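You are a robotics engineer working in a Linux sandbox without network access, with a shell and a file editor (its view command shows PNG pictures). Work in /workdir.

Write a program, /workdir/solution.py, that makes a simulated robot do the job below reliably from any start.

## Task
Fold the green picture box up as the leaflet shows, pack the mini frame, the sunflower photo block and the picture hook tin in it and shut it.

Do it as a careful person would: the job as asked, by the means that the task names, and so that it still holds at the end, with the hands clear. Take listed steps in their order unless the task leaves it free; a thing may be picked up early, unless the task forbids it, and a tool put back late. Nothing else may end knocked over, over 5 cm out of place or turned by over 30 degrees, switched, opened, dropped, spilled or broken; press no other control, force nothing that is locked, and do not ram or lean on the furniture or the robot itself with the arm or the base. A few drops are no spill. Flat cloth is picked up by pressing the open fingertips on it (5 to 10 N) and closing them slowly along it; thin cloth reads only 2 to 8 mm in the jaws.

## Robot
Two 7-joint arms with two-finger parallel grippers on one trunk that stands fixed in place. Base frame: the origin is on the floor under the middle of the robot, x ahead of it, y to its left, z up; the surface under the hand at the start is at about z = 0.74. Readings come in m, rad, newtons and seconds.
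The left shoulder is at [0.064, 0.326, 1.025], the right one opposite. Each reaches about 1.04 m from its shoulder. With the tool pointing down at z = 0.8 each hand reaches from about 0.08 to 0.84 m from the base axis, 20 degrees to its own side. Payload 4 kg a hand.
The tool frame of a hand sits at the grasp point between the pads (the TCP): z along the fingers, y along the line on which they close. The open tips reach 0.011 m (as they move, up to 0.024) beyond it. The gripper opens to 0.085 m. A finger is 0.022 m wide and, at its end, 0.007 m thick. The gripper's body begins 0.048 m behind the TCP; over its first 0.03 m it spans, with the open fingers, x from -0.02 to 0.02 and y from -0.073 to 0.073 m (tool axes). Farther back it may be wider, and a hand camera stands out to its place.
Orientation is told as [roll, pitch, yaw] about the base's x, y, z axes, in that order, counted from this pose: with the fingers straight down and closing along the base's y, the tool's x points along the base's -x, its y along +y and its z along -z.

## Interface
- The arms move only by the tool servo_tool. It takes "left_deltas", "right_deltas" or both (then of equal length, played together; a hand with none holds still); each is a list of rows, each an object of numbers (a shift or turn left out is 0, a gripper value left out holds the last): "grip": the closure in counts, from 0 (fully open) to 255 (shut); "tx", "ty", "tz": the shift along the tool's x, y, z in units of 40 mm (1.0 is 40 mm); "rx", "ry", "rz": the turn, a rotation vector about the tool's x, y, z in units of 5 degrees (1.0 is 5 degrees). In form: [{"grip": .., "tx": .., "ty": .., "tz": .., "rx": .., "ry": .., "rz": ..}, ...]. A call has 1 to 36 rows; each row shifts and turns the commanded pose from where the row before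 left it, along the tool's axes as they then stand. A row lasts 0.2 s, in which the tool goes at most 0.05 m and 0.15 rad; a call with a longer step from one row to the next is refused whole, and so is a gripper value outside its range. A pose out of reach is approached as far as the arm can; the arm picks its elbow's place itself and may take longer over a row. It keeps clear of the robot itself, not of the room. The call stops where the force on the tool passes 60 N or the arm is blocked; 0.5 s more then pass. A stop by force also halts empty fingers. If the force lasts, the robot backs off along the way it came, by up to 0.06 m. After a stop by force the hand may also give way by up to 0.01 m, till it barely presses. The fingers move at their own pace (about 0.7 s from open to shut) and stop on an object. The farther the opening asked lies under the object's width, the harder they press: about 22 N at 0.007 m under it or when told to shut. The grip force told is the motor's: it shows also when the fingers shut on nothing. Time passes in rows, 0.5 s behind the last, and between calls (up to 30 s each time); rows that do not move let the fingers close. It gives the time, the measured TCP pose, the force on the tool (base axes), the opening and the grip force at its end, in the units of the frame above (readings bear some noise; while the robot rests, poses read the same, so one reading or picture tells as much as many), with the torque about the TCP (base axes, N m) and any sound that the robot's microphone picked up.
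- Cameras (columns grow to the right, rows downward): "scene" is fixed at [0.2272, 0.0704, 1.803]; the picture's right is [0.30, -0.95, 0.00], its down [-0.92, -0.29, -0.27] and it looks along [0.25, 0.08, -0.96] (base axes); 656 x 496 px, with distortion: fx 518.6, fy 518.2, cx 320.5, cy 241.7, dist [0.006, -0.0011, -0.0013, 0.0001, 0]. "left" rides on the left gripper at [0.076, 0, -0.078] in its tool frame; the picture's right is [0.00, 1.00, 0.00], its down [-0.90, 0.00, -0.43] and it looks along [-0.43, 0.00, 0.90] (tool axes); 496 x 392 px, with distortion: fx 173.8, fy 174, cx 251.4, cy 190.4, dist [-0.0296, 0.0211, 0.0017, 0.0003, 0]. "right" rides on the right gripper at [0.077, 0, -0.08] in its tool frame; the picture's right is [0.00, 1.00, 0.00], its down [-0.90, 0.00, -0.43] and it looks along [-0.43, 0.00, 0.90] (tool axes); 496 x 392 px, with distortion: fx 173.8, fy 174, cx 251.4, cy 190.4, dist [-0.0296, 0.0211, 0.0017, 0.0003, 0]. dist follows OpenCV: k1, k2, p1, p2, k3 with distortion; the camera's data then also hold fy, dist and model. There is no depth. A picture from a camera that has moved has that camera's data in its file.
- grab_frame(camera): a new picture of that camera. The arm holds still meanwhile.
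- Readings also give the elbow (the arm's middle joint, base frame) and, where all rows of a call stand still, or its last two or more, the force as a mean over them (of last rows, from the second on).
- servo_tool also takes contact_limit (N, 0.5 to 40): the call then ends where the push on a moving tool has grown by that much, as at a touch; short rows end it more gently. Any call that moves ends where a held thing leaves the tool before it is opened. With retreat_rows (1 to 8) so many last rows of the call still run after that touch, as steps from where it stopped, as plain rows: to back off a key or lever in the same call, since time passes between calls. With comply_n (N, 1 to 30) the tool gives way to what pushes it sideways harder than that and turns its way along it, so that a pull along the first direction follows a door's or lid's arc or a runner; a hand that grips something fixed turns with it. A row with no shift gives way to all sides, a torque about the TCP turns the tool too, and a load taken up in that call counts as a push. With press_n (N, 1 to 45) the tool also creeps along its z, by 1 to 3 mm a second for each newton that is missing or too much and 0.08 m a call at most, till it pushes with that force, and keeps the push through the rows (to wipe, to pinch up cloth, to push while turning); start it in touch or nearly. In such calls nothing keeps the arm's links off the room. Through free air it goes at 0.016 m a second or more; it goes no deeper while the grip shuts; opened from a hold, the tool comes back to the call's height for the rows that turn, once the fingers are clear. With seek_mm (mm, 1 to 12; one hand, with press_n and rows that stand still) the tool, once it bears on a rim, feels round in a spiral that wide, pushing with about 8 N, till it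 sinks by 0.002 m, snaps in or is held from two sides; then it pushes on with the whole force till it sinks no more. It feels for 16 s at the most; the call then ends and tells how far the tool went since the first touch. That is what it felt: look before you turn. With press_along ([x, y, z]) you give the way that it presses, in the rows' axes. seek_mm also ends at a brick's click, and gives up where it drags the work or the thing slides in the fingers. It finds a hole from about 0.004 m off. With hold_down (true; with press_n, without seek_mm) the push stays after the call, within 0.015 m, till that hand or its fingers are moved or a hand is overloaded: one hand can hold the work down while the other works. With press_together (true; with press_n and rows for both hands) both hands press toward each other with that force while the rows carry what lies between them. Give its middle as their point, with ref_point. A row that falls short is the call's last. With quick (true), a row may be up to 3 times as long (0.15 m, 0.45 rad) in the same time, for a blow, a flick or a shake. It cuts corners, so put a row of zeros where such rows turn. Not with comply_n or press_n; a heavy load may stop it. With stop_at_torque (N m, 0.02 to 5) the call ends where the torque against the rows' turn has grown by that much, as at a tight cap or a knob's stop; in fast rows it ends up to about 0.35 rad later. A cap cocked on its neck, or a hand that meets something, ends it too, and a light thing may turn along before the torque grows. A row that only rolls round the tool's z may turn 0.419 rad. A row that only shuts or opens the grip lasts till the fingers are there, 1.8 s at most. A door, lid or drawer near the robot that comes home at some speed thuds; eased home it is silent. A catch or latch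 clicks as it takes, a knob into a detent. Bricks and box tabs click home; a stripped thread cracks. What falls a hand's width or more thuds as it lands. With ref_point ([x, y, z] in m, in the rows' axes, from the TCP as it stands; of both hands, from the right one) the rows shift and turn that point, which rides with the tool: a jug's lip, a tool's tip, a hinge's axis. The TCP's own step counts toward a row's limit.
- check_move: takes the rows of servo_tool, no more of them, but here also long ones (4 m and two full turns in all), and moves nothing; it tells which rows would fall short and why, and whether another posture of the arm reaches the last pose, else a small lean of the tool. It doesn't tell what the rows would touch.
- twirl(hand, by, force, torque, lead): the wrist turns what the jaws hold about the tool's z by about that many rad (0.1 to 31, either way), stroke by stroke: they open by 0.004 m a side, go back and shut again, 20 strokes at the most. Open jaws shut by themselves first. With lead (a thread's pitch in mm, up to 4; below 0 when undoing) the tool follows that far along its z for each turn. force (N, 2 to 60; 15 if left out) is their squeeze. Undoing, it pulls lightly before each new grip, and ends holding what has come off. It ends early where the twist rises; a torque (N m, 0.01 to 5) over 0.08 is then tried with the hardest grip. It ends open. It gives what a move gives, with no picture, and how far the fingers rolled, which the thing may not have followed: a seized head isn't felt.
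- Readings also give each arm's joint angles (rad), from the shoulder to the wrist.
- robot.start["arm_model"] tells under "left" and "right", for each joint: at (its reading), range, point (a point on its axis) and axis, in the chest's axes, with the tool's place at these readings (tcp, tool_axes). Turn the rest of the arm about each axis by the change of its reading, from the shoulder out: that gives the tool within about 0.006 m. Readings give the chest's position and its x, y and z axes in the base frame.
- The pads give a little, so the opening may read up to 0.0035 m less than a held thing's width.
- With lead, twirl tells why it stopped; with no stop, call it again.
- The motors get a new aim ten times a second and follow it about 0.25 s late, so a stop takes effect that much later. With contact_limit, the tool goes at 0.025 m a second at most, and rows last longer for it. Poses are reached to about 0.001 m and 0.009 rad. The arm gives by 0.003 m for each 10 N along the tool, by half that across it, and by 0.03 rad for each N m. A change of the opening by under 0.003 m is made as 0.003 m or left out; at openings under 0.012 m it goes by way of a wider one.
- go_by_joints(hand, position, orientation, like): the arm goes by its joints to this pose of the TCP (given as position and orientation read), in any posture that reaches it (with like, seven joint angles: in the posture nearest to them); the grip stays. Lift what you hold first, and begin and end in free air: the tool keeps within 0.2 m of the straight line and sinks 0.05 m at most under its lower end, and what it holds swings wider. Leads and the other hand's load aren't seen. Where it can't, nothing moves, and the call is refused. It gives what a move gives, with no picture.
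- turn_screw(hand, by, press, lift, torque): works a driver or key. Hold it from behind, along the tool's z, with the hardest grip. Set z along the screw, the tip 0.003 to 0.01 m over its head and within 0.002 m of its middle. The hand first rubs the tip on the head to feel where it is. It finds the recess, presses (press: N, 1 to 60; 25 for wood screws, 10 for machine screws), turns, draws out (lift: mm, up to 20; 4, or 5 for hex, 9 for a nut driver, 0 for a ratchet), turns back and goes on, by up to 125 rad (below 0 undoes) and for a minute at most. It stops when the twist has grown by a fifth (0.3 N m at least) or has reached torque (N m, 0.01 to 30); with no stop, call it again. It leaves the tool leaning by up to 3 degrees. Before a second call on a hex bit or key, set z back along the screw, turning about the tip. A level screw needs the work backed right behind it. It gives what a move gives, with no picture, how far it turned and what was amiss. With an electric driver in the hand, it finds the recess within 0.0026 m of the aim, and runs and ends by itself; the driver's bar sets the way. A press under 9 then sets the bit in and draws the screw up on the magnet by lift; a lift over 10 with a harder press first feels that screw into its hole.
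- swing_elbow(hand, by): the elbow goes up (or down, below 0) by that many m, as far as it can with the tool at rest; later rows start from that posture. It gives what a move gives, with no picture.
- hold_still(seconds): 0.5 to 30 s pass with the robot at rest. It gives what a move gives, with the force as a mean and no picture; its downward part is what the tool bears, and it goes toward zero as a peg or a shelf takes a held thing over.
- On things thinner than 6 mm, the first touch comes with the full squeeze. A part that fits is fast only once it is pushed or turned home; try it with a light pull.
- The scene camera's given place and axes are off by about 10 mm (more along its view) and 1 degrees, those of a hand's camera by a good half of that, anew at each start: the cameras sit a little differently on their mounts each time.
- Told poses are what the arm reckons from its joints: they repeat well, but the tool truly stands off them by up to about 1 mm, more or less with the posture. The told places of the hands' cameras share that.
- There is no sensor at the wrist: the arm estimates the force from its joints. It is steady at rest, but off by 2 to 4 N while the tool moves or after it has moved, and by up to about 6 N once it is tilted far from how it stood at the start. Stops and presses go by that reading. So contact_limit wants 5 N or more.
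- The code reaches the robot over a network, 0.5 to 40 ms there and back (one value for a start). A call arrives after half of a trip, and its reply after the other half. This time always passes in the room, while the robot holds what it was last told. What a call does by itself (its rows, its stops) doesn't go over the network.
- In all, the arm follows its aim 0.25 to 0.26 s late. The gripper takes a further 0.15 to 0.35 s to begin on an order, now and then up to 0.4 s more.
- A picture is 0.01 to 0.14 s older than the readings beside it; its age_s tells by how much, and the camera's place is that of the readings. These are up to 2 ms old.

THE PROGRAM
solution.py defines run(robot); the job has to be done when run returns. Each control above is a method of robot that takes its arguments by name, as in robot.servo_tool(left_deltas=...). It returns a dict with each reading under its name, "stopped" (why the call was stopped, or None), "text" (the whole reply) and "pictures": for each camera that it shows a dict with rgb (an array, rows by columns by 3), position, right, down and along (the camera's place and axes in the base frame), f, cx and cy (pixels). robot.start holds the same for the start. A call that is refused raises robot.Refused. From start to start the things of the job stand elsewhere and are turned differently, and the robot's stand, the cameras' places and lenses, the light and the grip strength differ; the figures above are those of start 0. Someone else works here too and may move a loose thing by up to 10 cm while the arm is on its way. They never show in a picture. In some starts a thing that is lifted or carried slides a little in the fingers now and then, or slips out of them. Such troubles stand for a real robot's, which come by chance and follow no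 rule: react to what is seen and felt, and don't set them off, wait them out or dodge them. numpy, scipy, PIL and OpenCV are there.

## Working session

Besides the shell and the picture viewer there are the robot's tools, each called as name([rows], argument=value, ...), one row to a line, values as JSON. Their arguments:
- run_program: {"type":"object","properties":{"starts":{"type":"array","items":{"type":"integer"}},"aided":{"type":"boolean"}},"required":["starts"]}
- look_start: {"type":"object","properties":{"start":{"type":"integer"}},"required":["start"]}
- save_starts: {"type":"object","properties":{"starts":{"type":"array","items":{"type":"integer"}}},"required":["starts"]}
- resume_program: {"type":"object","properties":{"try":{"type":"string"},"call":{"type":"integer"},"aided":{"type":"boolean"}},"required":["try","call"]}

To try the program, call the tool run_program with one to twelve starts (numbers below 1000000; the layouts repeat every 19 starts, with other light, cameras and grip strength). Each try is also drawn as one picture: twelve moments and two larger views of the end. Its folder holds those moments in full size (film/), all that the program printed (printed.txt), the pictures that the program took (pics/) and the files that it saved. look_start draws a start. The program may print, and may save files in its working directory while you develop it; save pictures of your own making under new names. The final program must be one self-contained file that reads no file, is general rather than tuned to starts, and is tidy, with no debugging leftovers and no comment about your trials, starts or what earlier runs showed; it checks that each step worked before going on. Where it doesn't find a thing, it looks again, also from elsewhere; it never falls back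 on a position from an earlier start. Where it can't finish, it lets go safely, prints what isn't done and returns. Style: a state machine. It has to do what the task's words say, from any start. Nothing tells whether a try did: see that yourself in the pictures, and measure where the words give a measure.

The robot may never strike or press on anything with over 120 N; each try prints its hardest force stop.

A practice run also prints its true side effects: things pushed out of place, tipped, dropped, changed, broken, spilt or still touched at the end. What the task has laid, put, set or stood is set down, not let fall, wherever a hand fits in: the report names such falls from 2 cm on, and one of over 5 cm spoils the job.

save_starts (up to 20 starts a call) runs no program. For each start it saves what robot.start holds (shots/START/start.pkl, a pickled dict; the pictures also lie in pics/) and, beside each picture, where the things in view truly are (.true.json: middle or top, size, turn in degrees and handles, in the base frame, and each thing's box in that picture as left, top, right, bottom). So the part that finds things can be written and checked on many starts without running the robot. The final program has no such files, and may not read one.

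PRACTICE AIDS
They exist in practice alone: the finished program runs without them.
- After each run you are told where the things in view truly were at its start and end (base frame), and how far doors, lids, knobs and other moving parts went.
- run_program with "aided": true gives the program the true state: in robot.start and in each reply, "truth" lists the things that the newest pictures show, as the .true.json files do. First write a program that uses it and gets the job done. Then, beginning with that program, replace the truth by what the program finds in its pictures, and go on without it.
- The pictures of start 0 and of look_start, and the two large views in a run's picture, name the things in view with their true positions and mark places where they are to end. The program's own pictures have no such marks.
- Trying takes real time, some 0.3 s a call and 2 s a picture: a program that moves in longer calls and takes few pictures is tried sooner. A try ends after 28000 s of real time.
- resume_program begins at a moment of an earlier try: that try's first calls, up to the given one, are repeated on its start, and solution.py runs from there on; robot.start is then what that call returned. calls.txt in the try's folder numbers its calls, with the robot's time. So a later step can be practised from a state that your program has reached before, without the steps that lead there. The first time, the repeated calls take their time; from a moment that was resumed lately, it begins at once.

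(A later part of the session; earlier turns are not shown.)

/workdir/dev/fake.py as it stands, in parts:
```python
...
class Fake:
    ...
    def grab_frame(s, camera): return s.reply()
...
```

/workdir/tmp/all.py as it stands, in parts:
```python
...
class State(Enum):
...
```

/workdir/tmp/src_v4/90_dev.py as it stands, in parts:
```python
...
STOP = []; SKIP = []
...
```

```bash
cd /workdir && cat src/10_base.py
```

```text
"""Fold the green picture box, pack the three things in it and shut it."""
import re
from collections import Counter, namedtuple
from copy import copy
from enum import Enum
from itertools import product

import cv2
import numpy as np
from scipy.optimize import least_squares
from scipy.spatial.transform import Rotation

LEFT, RIGHT = "left", "right"
HANDS = (LEFT, RIGHT)
CAMERAS = ("scene", LEFT, RIGHT)
TABLE_Z = 0.74

# The box's frame lies on the table under the middle of its floor: x runs from the near side
# to the far side, y from the front wall to the back wall. Lengths in m, angles in degrees.
CARD = 0.003
SIDE_X = 0.0965
WALL_Y = 0.1015
EAR_Y = 0.0982
WALL = 0.053
EAR = 0.06
WALL_TOP = 0.007
INNER_WALL = 0.051
LID = 0.193
WING_X = 0.092
WING = 0.045
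WING_END = 0.177
FLAP = 0.045

OPEN = 0.085
FINGER = 0.007
HALF_FINGER_WIDTH = 0.011
TOOL_DOWN = np.diag([-1.0, 1.0, -1.0])
JOINT_STIFFNESS = np.array([750.0, 640.0, 800.0, 950.0, 700.0, 700.0, 700.0])
LONGEST_LEAD, LONGEST_CREEP = 0.031, 0.043
UPPER_ARM, FOREARM, WRIST = 0.4208, 0.3143, 0.3095


# ---------------------------------------------------------------- geometry

def vec(*values):
    return np.array(values, float)


def sin(angle):
    return np.sin(np.radians(angle))


def cos(angle):
    return np.cos(np.radians(angle))


def rot_x(a):
    return np.array([[1, 0, 0], [0, cos(a), -sin(a)], [0, sin(a), cos(a)]])


def rot_y(a):
    return np.array([[cos(a), 0, sin(a)], [0, 1, 0], [-sin(a), 0, cos(a)]])


def rot_z(a):
    return np.array([[cos(a), -sin(a), 0], [sin(a), cos(a), 0], [0, 0, 1]])


def ramp(value, start, end):
    """0 before start, 1 behind end, linear between."""
    return float(np.clip((value - start) / (end - start), 0, 1))


def wrap(angle, period=360):
    return (angle + period / 2) % period - period / 2


def down(azimuth):
    """Tool axes with the fingers straight down and the hand camera toward that azimuth."""
    return rot_z(azimuth - 180) @ TOOL_DOWN


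def tip_reach(gap):
    """How far the fingertips stand beyond the TCP at this opening."""
    return np.sqrt(0.0575 ** 2 - (min(max(gap, 0), OPEN) / 2 - 0.0057) ** 2) - 0.033


# A TCP pose in the base frame, with the opening and the force that the tips are to exert.
Aim = namedtuple("Aim", "position axes gap force")


class Frame:
    """A place and three axes in the base frame."""

    def __init__(self, origin, axes):
        self.origin, self.axes = vec(*origin), axes

    @property
    def yaw(self):
        return np.degrees(np.arctan2(self.axes[1, 0], self.axes[0, 0]))

    @property
    def level(self):
        return self.axes[2, 2] > 0.9

    def to_base(self, points):
        return self.origin + np.asarray(points, float) @ self.axes.T

    def to_local(self, points):
        return (np.asarray(points, float) - self.origin) @ self.axes

    def child(self, point, turn):
        """The frame that lies at a point of this one, turned by that matrix."""
        return Frame(self.to_base(point), self.axes @ turn)

    def aim(self, point, axes, gap=0.0, spot=(0, 0, 0), force=(0, 0, 0)):
        """The aim that puts a spot of the hand (tool axes, from between the tips) at the point."""
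        axes = self.axes @ axes
        position = self.to_base(point) - axes @ (vec(*spot) + vec(0, 0, tip_reach(gap)))
        return Aim(position, axes, gap, self.axes @ vec(*force))


TABLE = Frame((0, 0, TABLE_Z), np.eye(3))


class StepFailed(Exception):
    """A step did not come out as it should."""


# ---------------------------------------------------------------- arms

class ArmModel:
    """Kinematics of one arm, and how it gives under a load."""

    def __init__(self, model, chest):
        self.zero = np.array(model["at"])
        self.low, self.high = np.array(model["range"]).T
        self.points = np.array(model["point"]) + chest
        axes = np.array(model["axis"])
        self.joint_axes = axes / np.linalg.norm(axes, axis=1, keepdims=True)
        self.tcp = np.array(model["tcp"]) + chest
        self.tool_axes = np.array(model["tool_axes"]).T

    def forward(self, joints):
        """The TCP's position, its axes and its Jacobian."""
        turn, shift = np.eye(3), np.zeros(3)
        points, axes = [], []
        steps = Rotation.from_rotvec(self.joint_axes * (joints - self.zero)[:, None]).as_matrix()
        for axis, point, step in zip(self.joint_axes, self.points, steps):
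            points.append(turn @ point + shift)
            axes.append(turn @ axis)
            shift = shift + turn @ (point - step @ point)
            turn = turn @ step
        tcp = turn @ self.tcp + shift
        jacobian = np.vstack([np.cross(axes, tcp - np.array(points)).T, np.array(axes).T])
        return tcp, turn @ self.tool_axes, jacobian

    def stretch(self, aim):
        """How far the wrist is from the shoulder at this aim."""
        return np.linalg.norm(aim.position - WRIST * aim.axes[:, 2] - self.points[1])

    def within_reach(self, aim):
        """The aim, drawn toward the shoulder at its own height if the arm would fall short."""
        reach = aim.position - WRIST * aim.axes[:, 2] - self.points[1]
        share = min(np.sqrt(0.72 ** 2 - reach[2] ** 2) / np.hypot(*reach[:2]), 1)
        return aim._replace(position=aim.position - (1 - share) * reach * (1, 1, 0))

    def strain(self, positions, directions):
        """How near the arm is to its limits (0: at ease, 1: at one) with the tool there."""
        reach = positions - WRIST * directions - self.points[1]
        stretch = np.linalg.norm(reach, axis=-1)
        reach /= stretch[..., None]
        along = np.clip((stretch ** 2 + FOREARM ** 2 - UPPER_ARM ** 2) / (2 * stretch * FOREARM), -1, 1)
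        outward = np.sum(reach * directions, axis=-1)
        upward = (directions[..., 2] - reach[..., 2] * outward) / np.sqrt(1 - reach[..., 2] ** 2)
        bend = np.arccos(np.clip(along * outward - np.sqrt(1 - along ** 2) * upward, -1, 1))
        return np.max([(stretch - 0.685) / 0.05, (0.3 - stretch) / 0.055, (bend - 1.7) / 0.4], axis=0)

    def leftmost(self, positions, directions):
        """How far to the left the arm reaches with the tool there. A bent elbow stands out beyond the wrist."""
        reach = positions - WRIST * directions - self.points[1]
        return self.points[1][1] + reach[..., 1] * np.maximum(0.47 / np.linalg.norm(reach, axis=-1), 1)

    def heading(self, aim):
        """The azimuth from the shoulder to the wrist."""
        x, y, _ = aim.position - WRIST * aim.axes[:, 2] - self.points[1]
        return np.degrees(np.arctan2(y, x))

    def attitude(self, aim):
        """The aim's lean, as a rotation vector, and its azimuth, within the wrist's range."""
        pivot = np.cross((0, 0, -1), aim.axes[:, 2])
        lean = pivot / max(np.linalg.norm(pivot), 1e-9) * np.arccos(np.clip(-aim.axes[2, 2], -1, 1))
        x, y, _ = Rotation.from_rotvec(-lean).apply(aim.axes[:, 0])
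        heading = self.heading(aim)
        return np.r_[lean, heading + wrap(np.degrees(np.arctan2(y, x)) - heading)]

    def posture(self, aim):
        """Joint angles that reach the aim with the elbow up."""
        reach = aim.position - self.points[0]
        heading = np.arctan2(reach[1], reach[0]) * self.joint_axes[0][2]
        weights = vec(1, 1, 1, 0.3, 0.3, 0.3)
        found = []
        for wrist in (-2.0, 0.0, 2.0):
            joints = vec(heading, 0.5, 0, 1.6, 0, 1.0, wrist)
            for _ in range(40):
                tcp, axes, jacobian = self.forward(joints)
                turn = Rotation.from_matrix(aim.axes @ axes.T).as_rotvec()
                error = weights * np.r_[aim.position - tcp, turn]
                jacobian = weights[:, None] * jacobian
                jacobian[:, 2] = 0
                step = jacobian.T @ np.linalg.solve(jacobian @ jacobian.T + 1e-4 * np.eye(6), error)
                joints = np.clip(joints + step / max(1, np.abs(step).max() / 0.4), self.low, self.high)
            found.append((np.linalg.norm(error), tuple(joints)))
        return np.array(min(found)[1])

    def compliance(self, joints):
        """The fingertips' shift for each newton on them (a 3 by 3 matrix)."""
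        _, axes, jacobian = self.forward(joints)
        at_tips = jacobian[:3] + np.cross(jacobian[3:].T, axes[:, 2] * 0.018).T
        return at_tips / JOINT_STIFFNESS @ at_tips.T


def fill_in(start, way, step, turn):
    """The way from the start on, cut into aims that lie one row apart."""
    aims = []
    for end in way:
        twist = Rotation.from_matrix(start.axes.T @ end.axes).as_rotvec()
        rows = int(np.ceil(max(np.linalg.norm(end.position - start.position) / step,
                               np.linalg.norm(twist) / np.radians(turn),
                               np.linalg.norm(end.force - start.force) / 8.0, 0.5)))
        for part in np.arange(1, rows + 1) / rows:
            aims.append(Aim(start.position + part * (end.position - start.position),
                            start.axes @ Rotation.from_rotvec(part * twist).as_matrix(),
                            end.gap, start.force + part * (end.force - start.force)))
        start = end
    return aims


class Arms:
    """Moves the two hands through aims and keeps the newest readings."""

    def __init__(self, robot):
        self.robot = robot
        self.reading = robot.start
        chest = np.array(robot.start["chest position"])
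        self.models = {hand: ArmModel(robot.start["arm_model"][hand], chest) for hand in HANDS}
        self.aims, self.commanded = {}, {}
        self.clicked = False
        for hand in HANDS:
            self.resync(hand, self.gap(hand))

    def pose(self, hand):
        axes = Rotation.from_euler("xyz", self.reading[hand + "_orientation"]).as_matrix()
        return np.array(self.reading[hand + "_position"]), axes @ TOOL_DOWN

    def gap(self, hand):
        return self.reading[hand + "_finger_gap"]

    def joints(self, hand):
        return np.array(self.reading[hand + "_joint angles"])

    def spot(self, hand, spot=(0, 0, 0)):
        """Where a spot of the hand (tool axes, from between the tips) is."""
        position, axes = self.pose(hand)
        return position + axes @ (vec(*spot) + vec(0, 0, tip_reach(self.gap(hand))))

    def push(self, hand):
        """The force that the hand exerts."""
        return -np.array(self.reading[hand + "_force"])

    def resync(self, hand, gap=None):
        """Takes the measured pose as the commanded one, as after a stop."""
        self.commanded[hand] = self.pose(hand)
        gap = self.aims[hand].gap if gap is None else gap
        self.aims[hand] = Aim(*self.commanded[hand], gap, np.zeros(3))

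    def call(self, tool, **arguments):
        self.reading = getattr(self.robot, tool)(**arguments)
        self.clicked |= bool(re.search(r"heard:.*click", self.reading["text"]))
        return self.reading

    def picture(self, camera):
        return self.robot.grab_frame(camera=camera)["pictures"][camera]

    def _rows(self, hand, aims):
        give = self.models[hand].compliance(self.joints(hand))
        position, axes = self.commanded[hand]
        rows = []
        for aim in aims:
            lead = give @ aim.force
            goal = aim.position + lead / max(1, np.linalg.norm(lead) / LONGEST_LEAD)
            shift = axes.T @ (goal - position) / 0.04
            turn = Rotation.from_matrix(axes.T @ aim.axes).as_rotvec(degrees=True) / 5
            grip = np.clip(255 * (1 - aim.gap / OPEN), 0, 255)
            values = map(float, (*shift, *turn, grip))
            rows.append(dict(zip(("tx", "ty", "tz", "rx", "ry", "rz", "grip"), values)))
            position, axes = goal, aim.axes
        return rows, (position, axes)

    def move(self, ways, step=0.035, turn=7.5, **options):
        """Plays each hand's way of aims. Tells whether a contact_limit ended it early."""
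        while any(ways.values()):
            paths = {hand: fill_in(self.aims[hand], way, step, turn) for hand, way in ways.items() if way}
            length = min(36, max(map(len, paths.values())))
            arguments, ends = dict(options), {}
            for hand, path in paths.items():
                aims = (path + path[-1:] * length)[:length]
                arguments[hand + "_deltas"], commanded = self._rows(hand, aims)
                ends[hand] = aims[-1], commanded
            reply = self.call("servo_tool", **arguments)
            stopped = reply["stopped"]
            short = [hand for hand in paths if hand + " hand out of reach" in reply["text"]]
            for hand in paths:
                self.aims[hand], self.commanded[hand] = ends[hand]
                if stopped or hand in short:
                    self.resync(hand)
            for hand in short:
                if np.linalg.norm(self.pose(hand)[0] - ends[hand][0].position) > 0.01:
                    raise StepFailed(f"the {hand} hand does not reach")
            if stopped and "left the tool" in stopped:
                length = int(re.search(r"row (\d+)", stopped).group(1)) - 1
            elif stopped and "contact_limit" in options:
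                return True
            elif stopped:
                raise StepFailed(stopped)
            ways = {hand: path[length:] for hand, path in paths.items()}
        return False

    def go(self, hand, *way, **options):
        return self.move({hand: way}, **options)

    def grip(self, hand, gap, aim=None):
        """Sets the opening, at the given aim or where the hand is."""
        self.go(hand, *[(aim or self.aims[hand])._replace(gap=gap)] * 4)

    def rise(self, hand, by):
        """Lifts the hand into free air, where the measured pose tells the commanded one."""
        aim = self.aims[hand]._replace(force=np.zeros(3))
        self.go(hand, aim, self.models[hand].within_reach(aim._replace(position=aim.position + vec(0, 0, by))))
        self.resync(hand)

    def travel(self, hand, aim, height):
        """Goes to the aim with the tips at least that high over the table on the way."""
        start = self.aims[hand]._replace(force=np.zeros(3))
        ends = [np.r_[np.maximum(end.position, (-9, -9, TABLE_Z + height + tip_reach(0))),
                      self.models[hand].attitude(end)] for end in (start, aim)]
        legs = 1 + int(abs(ends[1][-1] - ends[0][-1]) / 30)
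        across = [aim._replace(position=pose[:3], axes=Rotation.from_rotvec(pose[3:6]).as_matrix() @ down(pose[6]))
                  for pose in np.linspace(*ends, legs + 1)[1:]]
        self.go(hand, start._replace(position=ends[0][:3]), *across, *fill_in(across[-1], [aim], 0.018, 7.5))

    def bear_down(self, hand, aim):
        """Comes down on the aim, builds up its force and keeps it."""
        idle = self.push(hand)
        part = aim.force * min(1, 20 / np.linalg.norm(aim.force))
        self.go(hand, aim._replace(force=np.zeros(3)), aim._replace(force=part), step=0.005)
        part = part + np.clip(part - (self.push(hand) - idle), -6, 6)
        give = self.models[hand].compliance(self.joints(hand))
        along = give @ part / np.linalg.norm(give @ part)
        self.go(hand, aim._replace(force=part))
        force = aim.force * min(1, LONGEST_CREEP / np.linalg.norm(give @ aim.force))
        self.go(hand, *[self.aims[hand]] * 3, press_n=float(force @ along), hold_down=True,
                press_along=(aim.axes.T @ along).tolist())

    def let_up(self, hand, by):
        """Ends bear_down, backing off the way it pressed, and lifts the hand."""
        aim = self.aims[hand]
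        excess = np.linalg.norm(self.push(hand)) * 1.3 / np.linalg.norm(aim.force)
        self.go(hand, aim._replace(force=aim.force * (1 - excess)))
        self.resync(hand)
        self.rise(hand, by)

    def wait(self, seconds):
        self.call("hold_still", seconds=seconds)

    def raise_elbow(self, hand):
        self.call("swing_elbow", hand=hand, by=0.15)
        self.resync(hand)

    def go_by_joints(self, hand, aim):
        """Goes to the aim and ends with the elbow up."""
        orientation = Rotation.from_matrix(aim.axes @ TOOL_DOWN.T).as_euler("xyz")
        reply = self.call("go_by_joints", hand=hand, position=aim.position.tolist(),
                          orientation=orientation.tolist(),
                          like=self.models[hand].posture(aim).tolist())
        self.resync(hand)
        if reply["stopped"]:
            raise StepFailed(reply["stopped"])
```

```bash
cd /workdir && cat runs/077_start5008/printed.txt; sed -n 40,140p runs/077_start5008/calls.txt | paste - - - -; ls runs/077_start5008 runs/077_start5008/film; ls runs/077_start5008/pics | grep png | paste - - - - - - | head -20; cat src/90_dev.py; cat mk.sh fin.sh
```

```text
Could not fold the back ears in: stopped in row 7 (right hand): the force on the tool passed its limit at 60 N (the readings are from after the stop); the commanded pose is now the measured one
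The box is folded, packed and shut.
40 103.8 s servo_tool	41 105.1 s servo_tool	42 106.5 s servo_tool	43 110.7 s servo_tool
44 110.7 s grab_frame	45 110.7 s grab_frame	46 110.7 s grab_frame	47 128.0 s servo_tool
48 129.9 s servo_tool	49 130.8 s servo_tool	50 132.5 s servo_tool	51 136.4 s servo_tool
52 137.5 s servo_tool	53 141.8 s servo_tool	54 143.6 s servo_tool	55 144.5 s servo_tool
56 145.6 s servo_tool	57 145.6 s grab_frame	58 145.6 s grab_frame	59 145.7 s grab_frame
60 150.5 s servo_tool	61 152.8 s servo_tool	62 154.1 s servo_tool	63 156.8 s servo_tool
64 159.5 s servo_tool	65 161.4 s servo_tool	66 166.9 s servo_tool	67 175.4 s hold_still
68 178.0 s servo_tool	69 178.0 s grab_frame	70 178.0 s grab_frame	71 178.0 s grab_frame
72 181.9 s servo_tool	73 183.7 s servo_tool	74 186.3 s servo_tool	75 187.8 s servo_tool
76 188.7 s servo_tool	77 190.0 s servo_tool	78 193.9 s servo_tool	79 196.0 s servo_tool
80 197.8 s servo_tool	81 198.5 s servo_tool	82 199.6 s servo_tool	83 199.6 s grab_frame
84 199.6 s grab_frame	85 199.6 s grab_frame	86 205.1 s servo_tool	87 209.2 s servo_tool
88 217.7 s hold_still	89 219.6 s servo_tool	90 223.5 s servo_tool	91 223.5 s grab_frame
92 223.5 s grab_frame	93 223.6 s grab_frame	94 229.7 s servo_tool	95 233.0 s servo_tool
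96 241.5 s hold_still	97 243.9 s servo_tool	98 248.1 s servo_tool	99 248.1 s grab_frame
100 248.1 s grab_frame	101 248.1 s grab_frame	102 251.2 s servo_tool	103 252.4 s servo_tool
104 253.1 s servo_tool	105 256.4 s servo_tool	106 257.2 s swing_elbow	107 262.9 s servo_tool
108 264.6 s servo_tool	109 265.3 s servo_tool	110 266.4 s servo_tool	111 266.4 s grab_frame
112 266.5 s grab_frame	113 266.5 s grab_frame	114 271.1 s servo_tool	115 275.2 s servo_tool
116 283.7 s hold_still	117 285.4 s servo_tool	118 289.5 s servo_tool	119 289.5 s grab_frame
120 289.5 s grab_frame	121 289.6 s grab_frame	122 295.6 s servo_tool	123 299.1 s servo_tool
124 307.6 s hold_still	125 309.4 s servo_tool	126 313.6 s servo_tool	127 313.6 s grab_frame
128 313.6 s grab_frame	129 313.6 s grab_frame	130 317.6 s servo_tool	131 319.7 s servo_tool
132 322.2 s servo_tool	133 323.9 s servo_tool	134 327.4 s servo_tool	135 329.1 s servo_tool
136 329.1 s grab_frame	137 329.2 s grab_frame	138 329.2 s grab_frame	139 332.7 s servo_tool
140 335.0 s servo_tool			
runs/077_start5008:
calls.txt
film
film.png
pics
printed.txt
solution.py

runs/077_start5008/film:
00_0s.png
01_50s.png
02_107s.png
03_154s.png
04_200s.png
05_290s.png
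06_389s.png
07_550s.png
08_631s.png
09_687s.png
10_746s.png
11_794s.png
000_left.png	000_right.png	000_scene.png	004_scene.png	005_left.png	006_right.png
009_left.png	011_left.png	014_left.png	016_right.png	019_right.png	021_right.png
022_scene.png	023_left.png	024_right.png	030_scene.png	031_left.png	032_right.png
046_scene.png	047_left.png	048_right.png	054_scene.png	055_left.png	056_right.png
070_scene.png	071_left.png	072_right.png	085_scene.png	086_left.png	087_right.png
101_scene.png	102_left.png	103_right.png	110_scene.png	111_left.png	112_right.png
119_scene.png	120_left.png	121_right.png	132_scene.png	133_left.png	134_right.png
141_scene.png	142_left.png	143_right.png	150_scene.png	151_left.png	152_right.png
159_scene.png	160_left.png	161_right.png	199_scene.png	200_left.png	201_right.png
202_scene.png	203_left.png	204_right.png	216_scene.png	217_left.png	218_right.png
245_scene.png	246_left.png	247_right.png	267_scene.png	268_left.png	269_right.png
276_scene.png	277_left.png	278_right.png	286_scene.png	287_left.png	288_right.png
291_right.png	293_right.png	297_scene.png	298_left.png	299_right.png	304_right.png
307_scene.png	308_left.png	309_right.png	312_right.png	314_right.png	318_scene.png
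319_left.png	320_right.png	325_right.png	328_scene.png	329_left.png	330_right.png
333_right.png	335_right.png	339_scene.png	340_left.png	341_right.png	346_right.png
348_scene.png	349_left.png	350_right.png	356_scene.png	357_left.png	358_right.png
376_scene.png	377_left.png	378_right.png			

# ======================= development harness
import pickle, time, sys, traceback
np.set_printoptions(precision=4, suppress=True, linewidth=200)
TN = {'near side':'left side','far side':'right side','near front ear':'left front ear','far front ear':'right front ear','near back ear':'left back ear','far back ear':'right back ear','front wall':'front wall','wall top':'wall top','inner wall':'inner wall','back wall':'back wall','lid':'lid','near wing':'left lid wing','far wing':'right lid wing','flap':'lid flap'}
SH = {'left side':'Ns','right side':'Fs','left front ear':'NF','right front ear':'FF','left back ear':'NB','right back ear':'FB','front wall':'fw','wall top':'wt','inner wall':'iw','back wall':'bw','lid':'lid','left lid wing':'Nw','right lid wing':'Fw','lid flap':'fl'}
TRUTH = {}; NOW = {}; LOG = []; PICS = []; LINES = []; LOCS = []; JOB = []; NCALL = [0]; CHEAT = [False]; STATES = []
def say(o): LINES.append(o)
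def note(rep):
    NOW.clear()
    for t in rep.get('truth', []) or []:
        n = t['name'].replace('green picture box', 'box').replace('box ', ''); TRUTH[n] = NOW[n] = t
def truebox():
    b = TRUTH['box']; c = np.array(b['centre']); ys = []
    for n, a in (('left side',180),('right side',0),('front wall',-90),('back wall',90)):
        if n in NOW:
            d = np.array(NOW[n]['pivot'])-c; ys.append((np.degrees(np.arctan2(d[1], d[0]))-a-b['yaw']+180) % 360-180)
    return Frame((c[0], c[1], 0.74), rot_z(b['yaw']+np.clip(np.mean(ys+[0]),-.5,.5)))
LAST = {}
def changed(k, v, tol=0.9):
    if np.abs(np.array(LAST.get(k, 0))-v).max() > tol: LAST[k] = v; return True
def tstate():
    o = ''
    if 'box' in NOW and changed('box', np.r_[np.array(NOW['box']['centre'])*1000, NOW['box']['yaw'], NOW['box']['tilt']]): b = NOW['box']; o += f"box={b['centre'][0]:.3f},{b['centre'][1]:.3f},{b['centre'][2]:.3f},{b['yaw']:.0f},{b['tilt']} "
    return o + ' '.join(f"{k}={NOW[n]['now']:.0f}" for n, k in SH.items() if n in NOW and changed(k, NOW[n]['now']))
_call = Arms.call; _locate = Job.locate
def where():
    f = sys._getframe(2); names = []
    while f:
        if type(f.f_locals.get('self')).__name__ in ('Job', 'Hands') or f.f_code.co_name == 'experiment': names.append(f'{f.f_code.co_name}:{f.f_lineno}')
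        f = f.f_back
    return names[0] if names else ''
def call(self, tool, **a):
    NCALL[0] += 1; rep = _call(self, tool, **a); note(rep)
    o = f"{NCALL[0]} {rep['t']:.0f}s {where()} " + tstate()
    for h in HANDS:
        if h+'_deltas' in a or a.get('hand') == h:
            B = truebox() if 'box' in TRUTH else (JOB[0].hands.box or TABLE)
            p = B.to_local(self.spot(h))*1000; F = B.axes.T @ self.push(h)
            o += f" |{h[0]} {p[0]:.1f},{p[1]:.1f},{p[2]:.1f} F{F[0]:.0f},{F[1]:.0f},{F[2]:.0f} g{self.gap(h)*1000:.1f}"
    say(o)
    for l in rep['text'].split('\n'):
        if not l.startswith(('t:', 'left_', 'right_', 'chest', 'left joints', 'right joints', 'truth', 'stops so far')): say(f"   >> {l[:230]} {rep['left_joint angles'] if 'left hand' in l else ''} {rep['right_joint angles'] if 'right hand' in l else ''}")
    LOG.append((NCALL[0], {k: v for k, v in rep.items() if k != 'pictures'}, dict(self.commanded), a, where()))
    return rep
def picture(self, cam):
    rep = self.robot.grab_frame(camera=cam); note(rep); NCALL[0] += 1; t = tstate()
    if t: say(f"{NCALL[0]} pic {cam} {t}")
    PICS.append((NCALL[0], cam, where(), rep['pictures'][cam], dict(NOW), {k: v for k, v in self.reading.items() if k not in ('pictures','text','truth')}))
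    return rep['pictures'][cam]
def fr(b): return b and (b.origin, b.axes)
def locate(self, *creases):
    before = fr(self.hands.box), dict(self.folds); n = len(PICS)
    views = _locate(self, *creases); b = self.hands.box
    names = list(dict.fromkeys(sum((c if isinstance(c, tuple) else (c,) for c in creases), ())))
    o = f"{NCALL[0]} LOC {b.origin[0]:.4f},{b.origin[1]:.4f},{b.yaw:.1f}"; tb = None; tf = {}
    if 'box' in TRUTH:
        tb = truebox(); e = tb.to_local(b.origin)*1000; o += f" err {e[0]:.1f},{e[1]:.1f},{b.yaw-tb.yaw:.1f}"; tf = {k: TRUTH[v]['now'] for k, v in TN.items() if v in TRUTH}
    say(o + ''.join(f" {SH[TN[k]]}={self.folds[k]:.0f}" + (f"/{tf[k]:.0f}" if k in tf else '') for k in names))
    LOCS.append(dict(call=NCALL[0], pics=(n, len(PICS)), before=before, creases=creases, after=(fr(b), dict(self.folds)), true=(fr(tb), tf)))
    if CHEAT[0] and tb:
        self.folds.update({k: tf[k] for k in names if k in tf})
        if np.linalg.norm(e) > 3 or abs(b.yaw-tb.yaw) > 1: self.hands.box = tb
    return views
Arms.call = call; Arms.picture = picture; Job.locate = locate
def snapshot(j):
    return dict(box=fr(j.hands.box), folds=dict(j.folds), holder=j.hands.holder, packed=set(j.packed), mounts=dict(j.sight.mounts), balances={k: v.copy() for k, v in j.sight.balances.items()}, clicked=j.arms.clicked,
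                aims={h: tuple(a) for h, a in j.arms.aims.items()}, commanded=dict(j.arms.commanded), room=j.room and dict(j.room.__dict__, things={k: fr(v) for k, v in j.room.things.items()}))
def wrap_state(st):
    inner = getattr(Job, st.name.lower())
    def outer(job):
        if st in STOP: return State.DONE
        if SKIP and st is not SKIP[0]: return SKIP[0]
        SKIP.clear(); say(f'== {st.name} try {job.attempt} after call {NCALL[0]}'); STATES.append((st.name, NCALL[0], snapshot(job)))
        try: return inner(job)
        except Exception as e: say(f'!! {e}'); raise
    setattr(Job, st.name.lower(), outer)
STOP = []; SKIP = []
for _s in list(State)[:-1]: wrap_state(_s)
def restore(j, s):
    j.hands.box = Frame(*s['box']); j.folds = s['folds']; j.hands.holder = s['holder']; j.packed = s['packed']; j.sight.mounts = s['mounts']; j.sight.balances = s['balances']; j.arms.clicked = s['clicked']
    j.arms.aims = {h: Aim(*a) for h, a in s['aims'].items()}; j.arms.commanded = s['commanded']
    j.room = Room.__new__(Room); j.room.__dict__.update(s['room']); j.room.things = {k: Frame(*v) for k, v in s['room']['things'].items()}
def experiment(j): j.run()
RESUME = None
def run(robot):
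    note(robot.start); j = Job(robot); JOB.append(j)
    if RESUME:
        import base64, zlib
        name, NCALL[0], s = pickle.loads(zlib.decompress(base64.b64decode(RESUME))); restore(j, s); SKIP.append(State[name])
    try: experiment(j)
    except Exception: print(traceback.format_exc()[-900:])
    finally:
        for n, v in (('log', LOG), ('pics', PICS), ('locs', LOCS), ('states', STATES)): pickle.dump(v, open(n+'.pkl', 'wb'))
        open('trace.txt', 'w').write('\n'.join(LINES)+'\n')
        print('final', ' '.join(f"{k}={TRUTH[n]['now']:.0f}" for n, k in SH.items() if n in TRUTH))
#!/bin/bash
cd /workdir; cat src/[0-8]*.py src/90_dev.py "$@" > solution.py; python3 -m py_compile solution.py; date
#!/bin/bash
cd /workdir; cat src/[0-8]*.py > solution.py; python3 -m py_compile solution.py; wc -l solution.py; date
```

```bash
cd /workdir && cat > tmp/x_stop.py <<'EOF'
STOP.append(State.FRONT_EARS)
EOF
./mk.sh tmp/x_stop.py
```

```text
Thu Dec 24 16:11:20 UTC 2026
```

run_program(starts=[5002,5008], aided=true)

```text
start 5002: the program ran to its end; ended at 224 s after 87 calls; force stops 0; side effects: picture box is still touched; picture: runs/078_start5002/film.png
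truly, at the start (base frame, m): green picture box middle [0.647, 0.175, 0.741], turned 17.0 degrees; mini frame middle [0.537, -0.145, 0.748], turned 138.0 degrees; green picture box inside top [0.647, 0.177, 0.743], turned 17.0 degrees; sunflower photo block middle [0.647, -0.092, 0.748], turned 87.0 degrees; picture hook tin middle [0.75, -0.118, 0.748], turned -48.0 degrees; green picture box left back ear middle [0.492, 0.261, 0.741], turned to 0.0 degrees (shut 90.0, open 0.0); green picture box left side middle [0.529, 0.139, 0.741], turned to 0.0 degrees (shut 90.0, open 0.0); green picture box back wall middle [0.609, 0.298, 0.741], turned to -0.0 degrees (shut 90.0, open 0.0); green picture box left lid wing middle [0.464, 0.385, 0.741], turned to 0.0 degrees (shut 90.0, open 0.0); green picture box lid middle [0.573, 0.415, 0.741], turned to 0.0 degrees (shut 90.0, open 0.0); green picture box left front ear middle [0.567, 0.017, 0.741], turned to -0.0 degrees (shut 90.0, open 0.0); green picture box right back ear middle [0.727, 0.334, 0.741], turned to 0.0 degrees (shut 90.0, open 0.0); green picture box front wall middle [0.685, 0.053, 0.741], turned to -0.0 degrees (shut 90.0, open 0.0); green picture box right side middle [0.765, 0.212, 0.741], turned to 0.0 degrees (shut 90.0, open 0.0); green picture box inner wall middle [0.703, -0.004, 0.741], turned to 0.0 degrees (shut 90.0, open 0.0); mantel clock middle [0.8, -0.345, 0.809], turned -90.0 degrees
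truly, at the end (base frame, m): green picture box middle [0.572, 0.188, 0.741], turned -10.0 degrees; green picture box inside top [0.572, 0.19, 0.743], turned -10.0 degrees; sunflower photo block middle [0.647, -0.092, 0.748], turned 87.0 degrees; picture hook tin middle [0.75, -0.118, 0.748], turned -48.0 degrees; green picture box left side middle [0.471, 0.205, 0.767], turned to 77.5 degrees (shut 90.0, open 0.0); green picture box front wall middle [0.55, 0.062, 0.742], turned to 0.0 degrees (shut 90.0, open 0.0); green picture box right side middle [0.672, 0.171, 0.768], turned to 78.8 degrees (shut 90.0, open 0.0); green picture box wall top middle [0.545, 0.032, 0.742], turned to -0.0 degrees (shut 90.0, open 0.0); green picture box left back ear middle [0.515, 0.296, 0.774], turned to 92.4 degrees (shut 90.0, open 0.0); green picture box right back ear middle [0.66, 0.273, 0.773], turned to 89.7 degrees (shut 90.0, open 0.0); green picture box left front ear middle [0.444, 0.081, 0.766], turned to -12.3 degrees (shut 90.0, open 0.0); green picture box back wall middle [0.593, 0.315, 0.741], turned to 0.1 degrees (shut 90.0, open 0.0); green picture box right front ear middle [0.655, 0.045, 0.767], turned to -9.0 degrees (shut 90.0, open 0.0); green picture box inner wall middle [0.54, 0.003, 0.742], turned to -0.0 degrees (shut 90.0, open 0.0); green picture box lid middle [0.614, 0.436, 0.742], turned to -0.1 degrees (shut 90.0, open 0.0); green picture box left lid wing middle [0.503, 0.458, 0.742], turned to 0.0 degrees (shut 90.0, open 0.0)
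truly, parts that move: green picture box left back ear turns from 90 (shut) to 0 (open) degrees: 0 at the start, -27.9 to 156.5 on the way, 92.4 at the end; green picture box left side turns from 90 (shut) to 0 (open) degrees: 0 at the start, 0 to 146.3 on the way, 77.5 at the end; green picture box back wall turns from 90 (shut) to 0 (open) degrees: -0 at the start, -0 to 0.1 on the way, 0.1 at the end; green picture box left lid wing turns from 90 (shut) to 0 (open) degrees: 0 at the start, 0 to 0 on the way, 0 at the end; green picture box lid turns from 90 (shut) to 0 (open) degrees: 0 at the start, -0.1 to 0 on the way, -0.1 at the end; green picture box left front ear turns from 90 (shut) to 0 (open) degrees: -0 at the start, -27.9 to -0 on the way, -12.3 at the end; green picture box right back ear turns from 90 (shut) to 0 (open) degrees: 0 at the start, -23 to 153.2 on the way, 89.7 at the end; green picture box front wall turns from 90 (shut) to 0 (open) degrees: -0 at the start, -0 to -0 on the way, 0 at the end
The box is folded, packed and shut.
final Ns=78 Fs=79 NF=-12 FF=-9 NB=92 FB=90 fw=0 wt=-0 iw=-0 bw=0 lid=-0 Nw=0 Fw=0 fl=0

start 5008: the program ran to its end; ended at 222 s after 87 calls; force stops 0; side effects: picture box is still touched; picture: runs/078_start5008/film.png
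truly, at the start (base frame, m): green picture box middle [0.576, 0.144, 0.741], turned -1.0 degrees; mini frame middle [0.767, -0.085, 0.748], turned -109.0 degrees; green picture box inside top [0.576, 0.146, 0.743], turned -1.0 degrees; sunflower photo block middle [0.544, -0.168, 0.748], turned -52.0 degrees; picture hook tin middle [0.65, -0.166, 0.748], turned 13.0 degrees; green picture box left side middle [0.453, 0.146, 0.741], turned to 0.0 degrees (shut 90.0, open 0.0); green picture box left back ear middle [0.455, 0.274, 0.741], turned to 0.0 degrees (shut 90.0, open 0.0); green picture box back wall middle [0.578, 0.273, 0.741], turned to -0.0 degrees (shut 90.0, open 0.0); green picture box left front ear middle [0.451, 0.019, 0.741], turned to -0.0 degrees (shut 90.0, open 0.0); green picture box front wall middle [0.574, 0.016, 0.741], turned to -0.0 degrees (shut 90.0, open 0.0); green picture box right side middle [0.699, 0.143, 0.741], turned to 0.0 degrees (shut 90.0, open 0.0); green picture box wall top middle [0.574, -0.014, 0.741], turned to -0.0 degrees (shut 90.0, open 0.0); green picture box right back ear middle [0.701, 0.27, 0.741], turned to 0.0 degrees (shut 90.0, open 0.0); green picture box inner wall middle [0.573, -0.043, 0.741], turned to 0.0 degrees (shut 90.0, open 0.0); green picture box lid middle [0.58, 0.396, 0.741], turned to 0.0 degrees (shut 90.0, open 0.0); green picture box left lid wing middle [0.467, 0.401, 0.741], turned to 0.0 degrees (shut 90.0, open 0.0)
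truly, at the end (base frame, m): green picture box middle [0.557, 0.142, 0.741], turned -3.0 degrees; mini frame middle [0.767, -0.085, 0.748], turned -109.0 degrees; green picture box inside top [0.557, 0.144, 0.743], turned -3.0 degrees; sunflower photo block middle [0.544, -0.168, 0.748], turned -52.0 degrees; green picture box left side middle [0.455, 0.147, 0.768], turned to 77.7 degrees (shut 90.0, open 0.0); green picture box front wall middle [0.551, 0.014, 0.742], turned to 0.2 degrees (shut 90.0, open 0.0); green picture box right side middle [0.66, 0.137, 0.767], turned to 76.5 degrees (shut 90.0, open 0.0); green picture box wall top middle [0.549, -0.016, 0.742], turned to -0.0 degrees (shut 90.0, open 0.0); green picture box left front ear middle [0.443, 0.021, 0.766], turned to -10.8 degrees (shut 90.0, open 0.0); green picture box left back ear middle [0.489, 0.243, 0.774], turned to 92.3 degrees (shut 90.0, open 0.0); green picture box right back ear middle [0.636, 0.235, 0.774], turned to 92.2 degrees (shut 90.0, open 0.0); green picture box back wall middle [0.564, 0.27, 0.741], turned to 0.1 degrees (shut 90.0, open 0.0); green picture box right front ear middle [0.656, 0.009, 0.767], turned to -5.4 degrees (shut 90.0, open 0.0); green picture box inner wall middle [0.548, -0.045, 0.742], turned to -0.0 degrees (shut 90.0, open 0.0); green picture box lid middle [0.57, 0.393, 0.742], turned to -0.1 degrees (shut 90.0, open 0.0); green picture box left lid wing middle [0.458, 0.402, 0.742], turned to 0.1 degrees (shut 90.0, open 0.0)
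truly, parts that move: green picture box left side turns from 90 (shut) to 0 (open) degrees: 0 at the start, 0 to 145.3 on the way, 77.7 at the end; green picture box left back ear turns from 90 (shut) to 0 (open) degrees: 0 at the start, -25.1 to 156 on the way, 92.3 at the end; green picture box back wall turns from 90 (shut) to 0 (open) degrees: -0 at the start, -0 to 0.1 on the way, 0.1 at the end; green picture box left front ear turns from 90 (shut) to 0 (open) degrees: -0 at the start, -25.2 to -0 on the way, -10.8 at the end; green picture box front wall turns from 90 (shut) to 0 (open) degrees: -0 at the start, -0 to 0.3 on the way, 0.2 at the end; green picture box right side turns from 90 (shut) to 0 (open) degrees: 0 at the start, 0 to 142.6 on the way, 76.5 at the end; green picture box wall top turns from 90 (shut) to 0 (open) degrees: -0 at the start, -0 to -0 on the way, -0 at the end; green picture box right back ear turns from 90 (shut) to 0 (open) degrees: 0 at the start, -17.7 to 157 on the way, 92.2 at the end
The box is folded, packed and shut.
final Ns=78 Fs=76 NF=-11 FF=-5 NB=92 FB=92 fw=0 wt=-0 iw=-0 bw=0 lid=-0 Nw=0 Fw=0 fl=0
```

```bash
cd /workdir && cat runs/078_start5008/trace.txt | cut -c1-170; echo; sed -n 1,60p runs/078_start5002/trace.txt | cut -c1-170; cat > solution.py <<'EOF'
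def run(robot):
    s = robot.start
    print("\n".join(l[:260] for l in s["text"].split("\n") if not l.startswith(("chest", "truth"))))
    for c in ("scene", "left", "right"):
        robot.grab_frame(camera=c)
EOF
```

```text
== SURVEY try 0 after call 0
1 13s park:1507 box=0.576,0.144,0.741,-1,0  |r -150.0,-366.5,320.2 F0,1,-0 g85.1
2 16s park:1507  |l -199.8,232.9,319.8 F-0,2,1 g85.1
6 26s survey:1544  |l -46.0,4.0,180.3 F0,1,-0 g85.1
8 30s survey:1544  |l -46.8,84.7,100.7 F1,1,-0 g85.1
10 34s survey:1544  |l -47.6,184.9,200.1 F-1,1,1 g85.1
12 37s survey:1544  |r -43.6,-134.2,198.8 F1,1,1 g85.1
14 41s survey:1544  |r -44.8,-94.9,99.5 F-0,1,-0 g85.1
16 44s survey:1544  |r -44.2,-115.5,179.5 F-0,1,0 g85.1
20 LOC 0.5754,0.1444,-1.0 err -0.6,0.4,-0.0
== NEAR_SIDE try 0 after call 20
21 59s hold:946  |r 39.0,-20.6,15.9 F1,1,0 g85.1
22 61s hold:947  |r 37.1,-21.3,7.2 F-3,-2,-21 g86.1
23 62s hold:947  |r 36.9,-21.2,7.1 F-3,-0,-19 g86.1
24 63s hold:947  |r 34.1,-20.7,6.1 F-5,-2,-32 g86.8
27 LOC 0.5756,0.1442,-1.0 err -0.4,0.2,-0.1
28 70s pry_side:975  |l -116.3,0.7,13.9 F1,-1,0 g85.1
29 72s catch_edge:964  |l -106.4,0.2,1.4 F15,2,0 g85.5
30 74s pry_side:978 Ns=5 |l -105.9,0.2,5.8 F17,0,2 g85.5
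31 77s pry_side:980 Ns=38 |l -94.9,0.3,33.6 F13,1,-2 g85.5
32 79s pry_side:982 Ns=15 |l -114.5,-0.3,72.5 F1,0,1 g85.1
33 80s fold_side:987  |l -113.3,80.3,11.8 F1,-0,-0 g85.1
34 86s fold_side:988 Ns=142 NF=-13 NB=-13 |l -19.3,80.4,29.6 F5,-0,-12 g85.5
35 95s fold_side:992 Ns=145 NF=-25 NB=-25
36 97s fold_side:993 Ns=86 NF=-11 NB=-11 |l -69.8,79.0,87.6 F1,0,2 g85.1
39 LOC 0.5754,0.1439,-1.1 err -0.6,-0.1,-0.0 Ns=86/86
== PLACE_BLANK try 0 after call 39
40 101s release:953  |r 41.9,-20.6,10.6 F0,2,1 g85.1
   >> stopped in row 7 (right hand): the held thing left the tool; the commanded pose is now the measured one  [0.134, 1.29, -0.913, 1.086, 0.578, 0.756, 0.784]
41 102s release:953  |r 53.9,-15.8,33.0 F0,2,0 g85.1
42 104s release:953  |r 54.1,-16.2,123.3 F3,1,-1 g85.1
43 108s stand_by:959  |r -0.2,-190.3,129.5 F-0,1,0 g85.1
46 LOC 0.5754,0.1441,-1.1 err -0.6,0.1,0.0
47 126s drag:1093  |l -100.2,59.7,25.6 F-1,1,-0 g39.9
48 128s drag:1094 box=0.573,0.144,0.742,-1,0 Ns=90 |l -97.1,59.8,24.5 F-1,0,1 g2.6
49 129s drag:1097 box=0.561,0.144,0.742,-4,0  |l -96.8,60.0,24.7 F-1,1,-0 g2.6
50 131s drag:1099 box=0.560,0.144,0.741,-4,0 Ns=86 |l -95.9,60.1,25.2 F-0,1,-0 g30.0
51 135s stand_by:959  |l 3.6,138.9,130.1 F0,0,-0 g85.1
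== FAR_SIDE try 0 after call 51
52 136s stand_by:959  |l 3.6,138.9,130.3 F0,0,-0 g85.1
53 140s hold:946  |r -15.2,-20.4,17.3 F1,3,-0 g85.1
54 142s hold:947  |r -15.2,-20.2,7.5 F0,-4,-17 g85.5
55 143s hold:947  |r -15.2,-20.2,7.4 F1,-2,-17 g85.5
56 144s hold:947  |r -15.5,-20.3,7.3 F1,-6,-34 g85.5
59 LOC 0.5597,0.1438,-4.3 err -0.3,-0.3,-0.1
60 149s pry_side:975  |l 115.5,-1.1,14.2 F-0,1,-1 g85.1
61 151s catch_edge:964  |l 106.2,-1.1,0.5 F-16,1,-5 g85.5
62 152s pry_side:978 Fs=3 |l 105.6,-1.5,3.3 F-14,0,0 g85.5
63 155s pry_side:980 box=0.559,0.144,0.741,-4,0 Fs=36 |l 96.2,-2.0,30.5 F-14,-1,-3 g85.5
64 158s pry_side:982 Fs=14 |l 114.6,-2.3,72.7 F1,-1,1 g85.1
65 160s fold_side:987  |l 115.7,77.3,12.8 F1,1,1 g85.1
66 165s fold_side:988 box=0.559,0.143,0.741,-4,0 Fs=139 FF=-8 FB=-8 |l 22.6,78.7,28.2 F-5,2,-10 g85.5
67 174s fold_side:992 Fs=143 FF=-18 FB=-18
68 176s fold_side:993 Fs=84 FF=-6 FB=-5 |l 69.7,78.8,87.5 F-0,-0,1 g85.1
71 LOC 0.5578,0.1430,-4.1 err -1.2,-0.1,-0.2 Fs=82/84
== BACK_EARS try 0 after call 71
72 180s fold_ear:1005  |l 135.6,117.9,26.7 F1,-0,0 g0.0
73 183s fold_ear:1006 box=0.557,0.142,0.741,-3,0 Fs=77 FB=157 |l 71.9,59.3,26.5 F1,0,-0 g0.0
74 192s fold_ear:1007 FB=156
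75 193s fold_ear:1008 Fs=76 FB=92 |l 65.8,124.8,85.1 F1,1,-1 g0.0
76 198s stand_by:959  |l 3.9,139.2,130.4 F-2,1,-0 g85.1
79 LOC 0.5551,0.1420,-3.2 err -1.9,-0.1,-0.3 Fs=76/76 FB=92/92
80 204s fold_ear:1005  |l -136.2,120.4,25.9 F0,0,1 g0.0
81 208s fold_ear:1006 Ns=79 NB=156 |l -70.6,61.3,25.7 F-1,0,-0 g0.0
82 216s fold_ear:1007 
83 218s fold_ear:1008 Ns=78 NB=92 |l -63.5,126.3,85.2 F1,0,1 g0.0
84 222s stand_by:959  |l -0.8,138.2,129.6 F1,1,1 g84.8
87 LOC 0.5559,0.1418,-3.1 err -1.0,-0.3,-0.1 Ns=78/78 NB=92/92

== SURVEY try 0 after call 0
1 13s park:1507 box=0.647,0.175,0.741,17,0  |r -332.8,-310.3,320.4 F0,-0,2 g85.1
2 17s park:1507  |l -195.9,274.0,320.2 F-0,-0,-1 g85.1
6 27s survey:1544  |l -109.9,37.0,180.1 F-0,0,-1 g85.1
8 31s survey:1544  |l -87.4,114.3,99.8 F-1,1,-1 g85.1
10 35s survey:1544  |l -57.2,209.6,199.7 F-0,1,1 g85.1
12 38s survey:1544  |r -153.1,-96.7,198.9 F-0,-1,-0 g85.1
14 42s survey:1544  |r -141.1,-59.0,99.0 F1,-1,-1 g85.1
16 45s survey:1544  |r -146.6,-78.0,179.2 F-0,-2,1 g85.1
20 LOC 0.6474,0.1759,17.0 err 0.6,0.7,-0.1
== NEAR_SIDE try 0 after call 20
21 61s hold:946  |r 43.9,-34.3,16.7 F-1,-1,-0 g85.1
22 63s hold:947  |r 41.4,-32.6,7.1 F-5,-3,-21 g86.5
23 64s hold:947  |r 41.1,-32.5,6.9 F-5,-1,-20 g86.5
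24 65s hold:947  |r 40.1,-31.8,6.7 F-7,-2,-26 g86.8
27 LOC 0.6476,0.1753,17.0 err 0.6,0.1,-0.2
28 73s pry_side:975  |l -115.8,0.3,14.2 F-2,-0,-2 g85.1
29 76s catch_edge:964  |l -105.5,0.9,1.2 F13,3,0 g85.7
30 77s pry_side:978 Ns=4 |l -105.1,0.8,5.3 F14,0,1 g85.7
31 80s pry_side:980 box=0.647,0.176,0.741,17,0 Ns=37 |l -94.7,0.4,32.9 F10,1,-2 g85.7
32 82s pry_side:982 box=0.647,0.175,0.741,17,0 Ns=15 |l -113.3,0.2,71.8 F-1,1,-2 g85.1
33 84s fold_side:987  |l -112.9,81.0,11.9 F-2,0,-1 g85.1
34 90s fold_side:988 Ns=143 NF=-15 NB=-15 |l -18.7,80.6,28.4 F6,-2,-12 g85.7
35 98s fold_side:992 Ns=146 NF=-28 NB=-28
36 101s fold_side:993 Ns=86 NF=-12 NB=-12 |l -68.4,80.8,86.5 F-1,-1,1 g85.1
39 LOC 0.6473,0.1757,16.9 err 0.5,0.6,-0.2 Ns=86/86
== PLACE_BLANK try 0 after call 39
40 104s release:953  |r 48.5,-33.8,16.2 F-2,-1,1 g85.1
   >> stopped in row 6 (right hand): the held thing left the tool; the commanded pose is now the measured one  [0.297, 1.419, -0.909, 0.579, 0.532, 0.979, 0.833]
41 105s release:953  |r 55.5,-33.0,32.9 F-1,-2,2 g85.1
42 106s release:953  |r 53.4,-33.8,122.5 F-2,-0,0 g85.1
43 110s stand_by:959  |r -9.9,-190.4,129.5 F0,0,1 g85.1
46 LOC 0.6482,0.1761,17.0 err 1.4,0.7,-0.0
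47 126s drag:1093  |l -97.7,61.6,25.9 F-1,-1,-1 g40.0
48 128s drag:1094 box=0.645,0.175,0.742,17,0 Ns=90 |l -96.1,61.0,24.2 F-1,-0,-0 g2.8
49 131s drag:1097 box=0.572,0.190,0.742,-10,0  |l -95.6,61.0,24.2 F-2,1,-4 g2.8
50 133s drag:1099 box=0.572,0.190,0.741,-10,0 Ns=86 |l -96.4,62.0,23.8 F-2,1,-2 g30.0
51 137s stand_by:959  |l 3.3,141.5,127.9 F-0,-1,-1 g85.1
== FAR_SIDE try 0 after call 51
52 138s stand_by:959  |l 3.3,141.4,128.1 F-0,-1,-1 g85.1
53 142s hold:946  |r -13.8,-19.0,16.3 F1,-1,-1 g85.1
54 144s hold:947  |r -13.5,-19.5,7.6 F-0,-9,-17 g85.7
55 144s hold:947  |r -13.5,-19.5,7.6 F1,-8,-16 g85.7
56 146s hold:947  |r -13.7,-19.6,7.5 F1,-9,-32 g85.7
59 LOC 0.5725,0.1900,-10.1 err 0.5,0.1,-0.2
60 151s pry_side:975 box=0.572,0.189,0.741,-10,0  |l 116.1,0.8,13.5 F-1,-0,-1 g85.1
61 154s catch_edge:964  |l 106.5,1.1,0.8 F-18,-1,-8 g85.7
62 155s pry_side:978 Fs=2 |l 106.4,1.0,2.3 F-17,-0,1 g85.7
63 158s pry_side:980 Fs=34 |l 97.3,0.8,30.1 F-16,0,-3 g85.7
64 160s pry_side:982 Fs=13 |l 113.9,1.0,71.7 F-0,-1,-2 g85.1
65 162s fold_side:987  |l 114.5,80.6,11.5 F-0,-0,-1 g85.1
66 167s fold_side:988 Fs=140 FF=-10 FB=-10 |l 22.9,81.0,27.5 F-7,1,-11 g85.7
67 176s fold_side:992 Fs=145 FF=-23 FB=-23
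68 178s fold_side:993 Fs=85 FF=-9 FB=-9 |l 69.8,81.3,86.3 F-0,-0,-0 g85.1
71 LOC 0.5701,0.1900,-10.2 err -2.1,0.7,-0.4 Fs=84/85
== BACK_EARS try 0 after call 71
72 182s fold_ear:1005  |l 134.4,120.8,24.8 F-0,0,-1 g0.0
73 185s fold_ear:1006 Fs=81 FB=153 |l 67.1,62.3,24.5 F0,-1,-0 g0.0
74 194s fold_ear:1007 Fs=79 FB=152
75 195s fold_ear:1008 FB=90 |l 60.3,127.9,84.2 F-1,-0,0 g0.0
```

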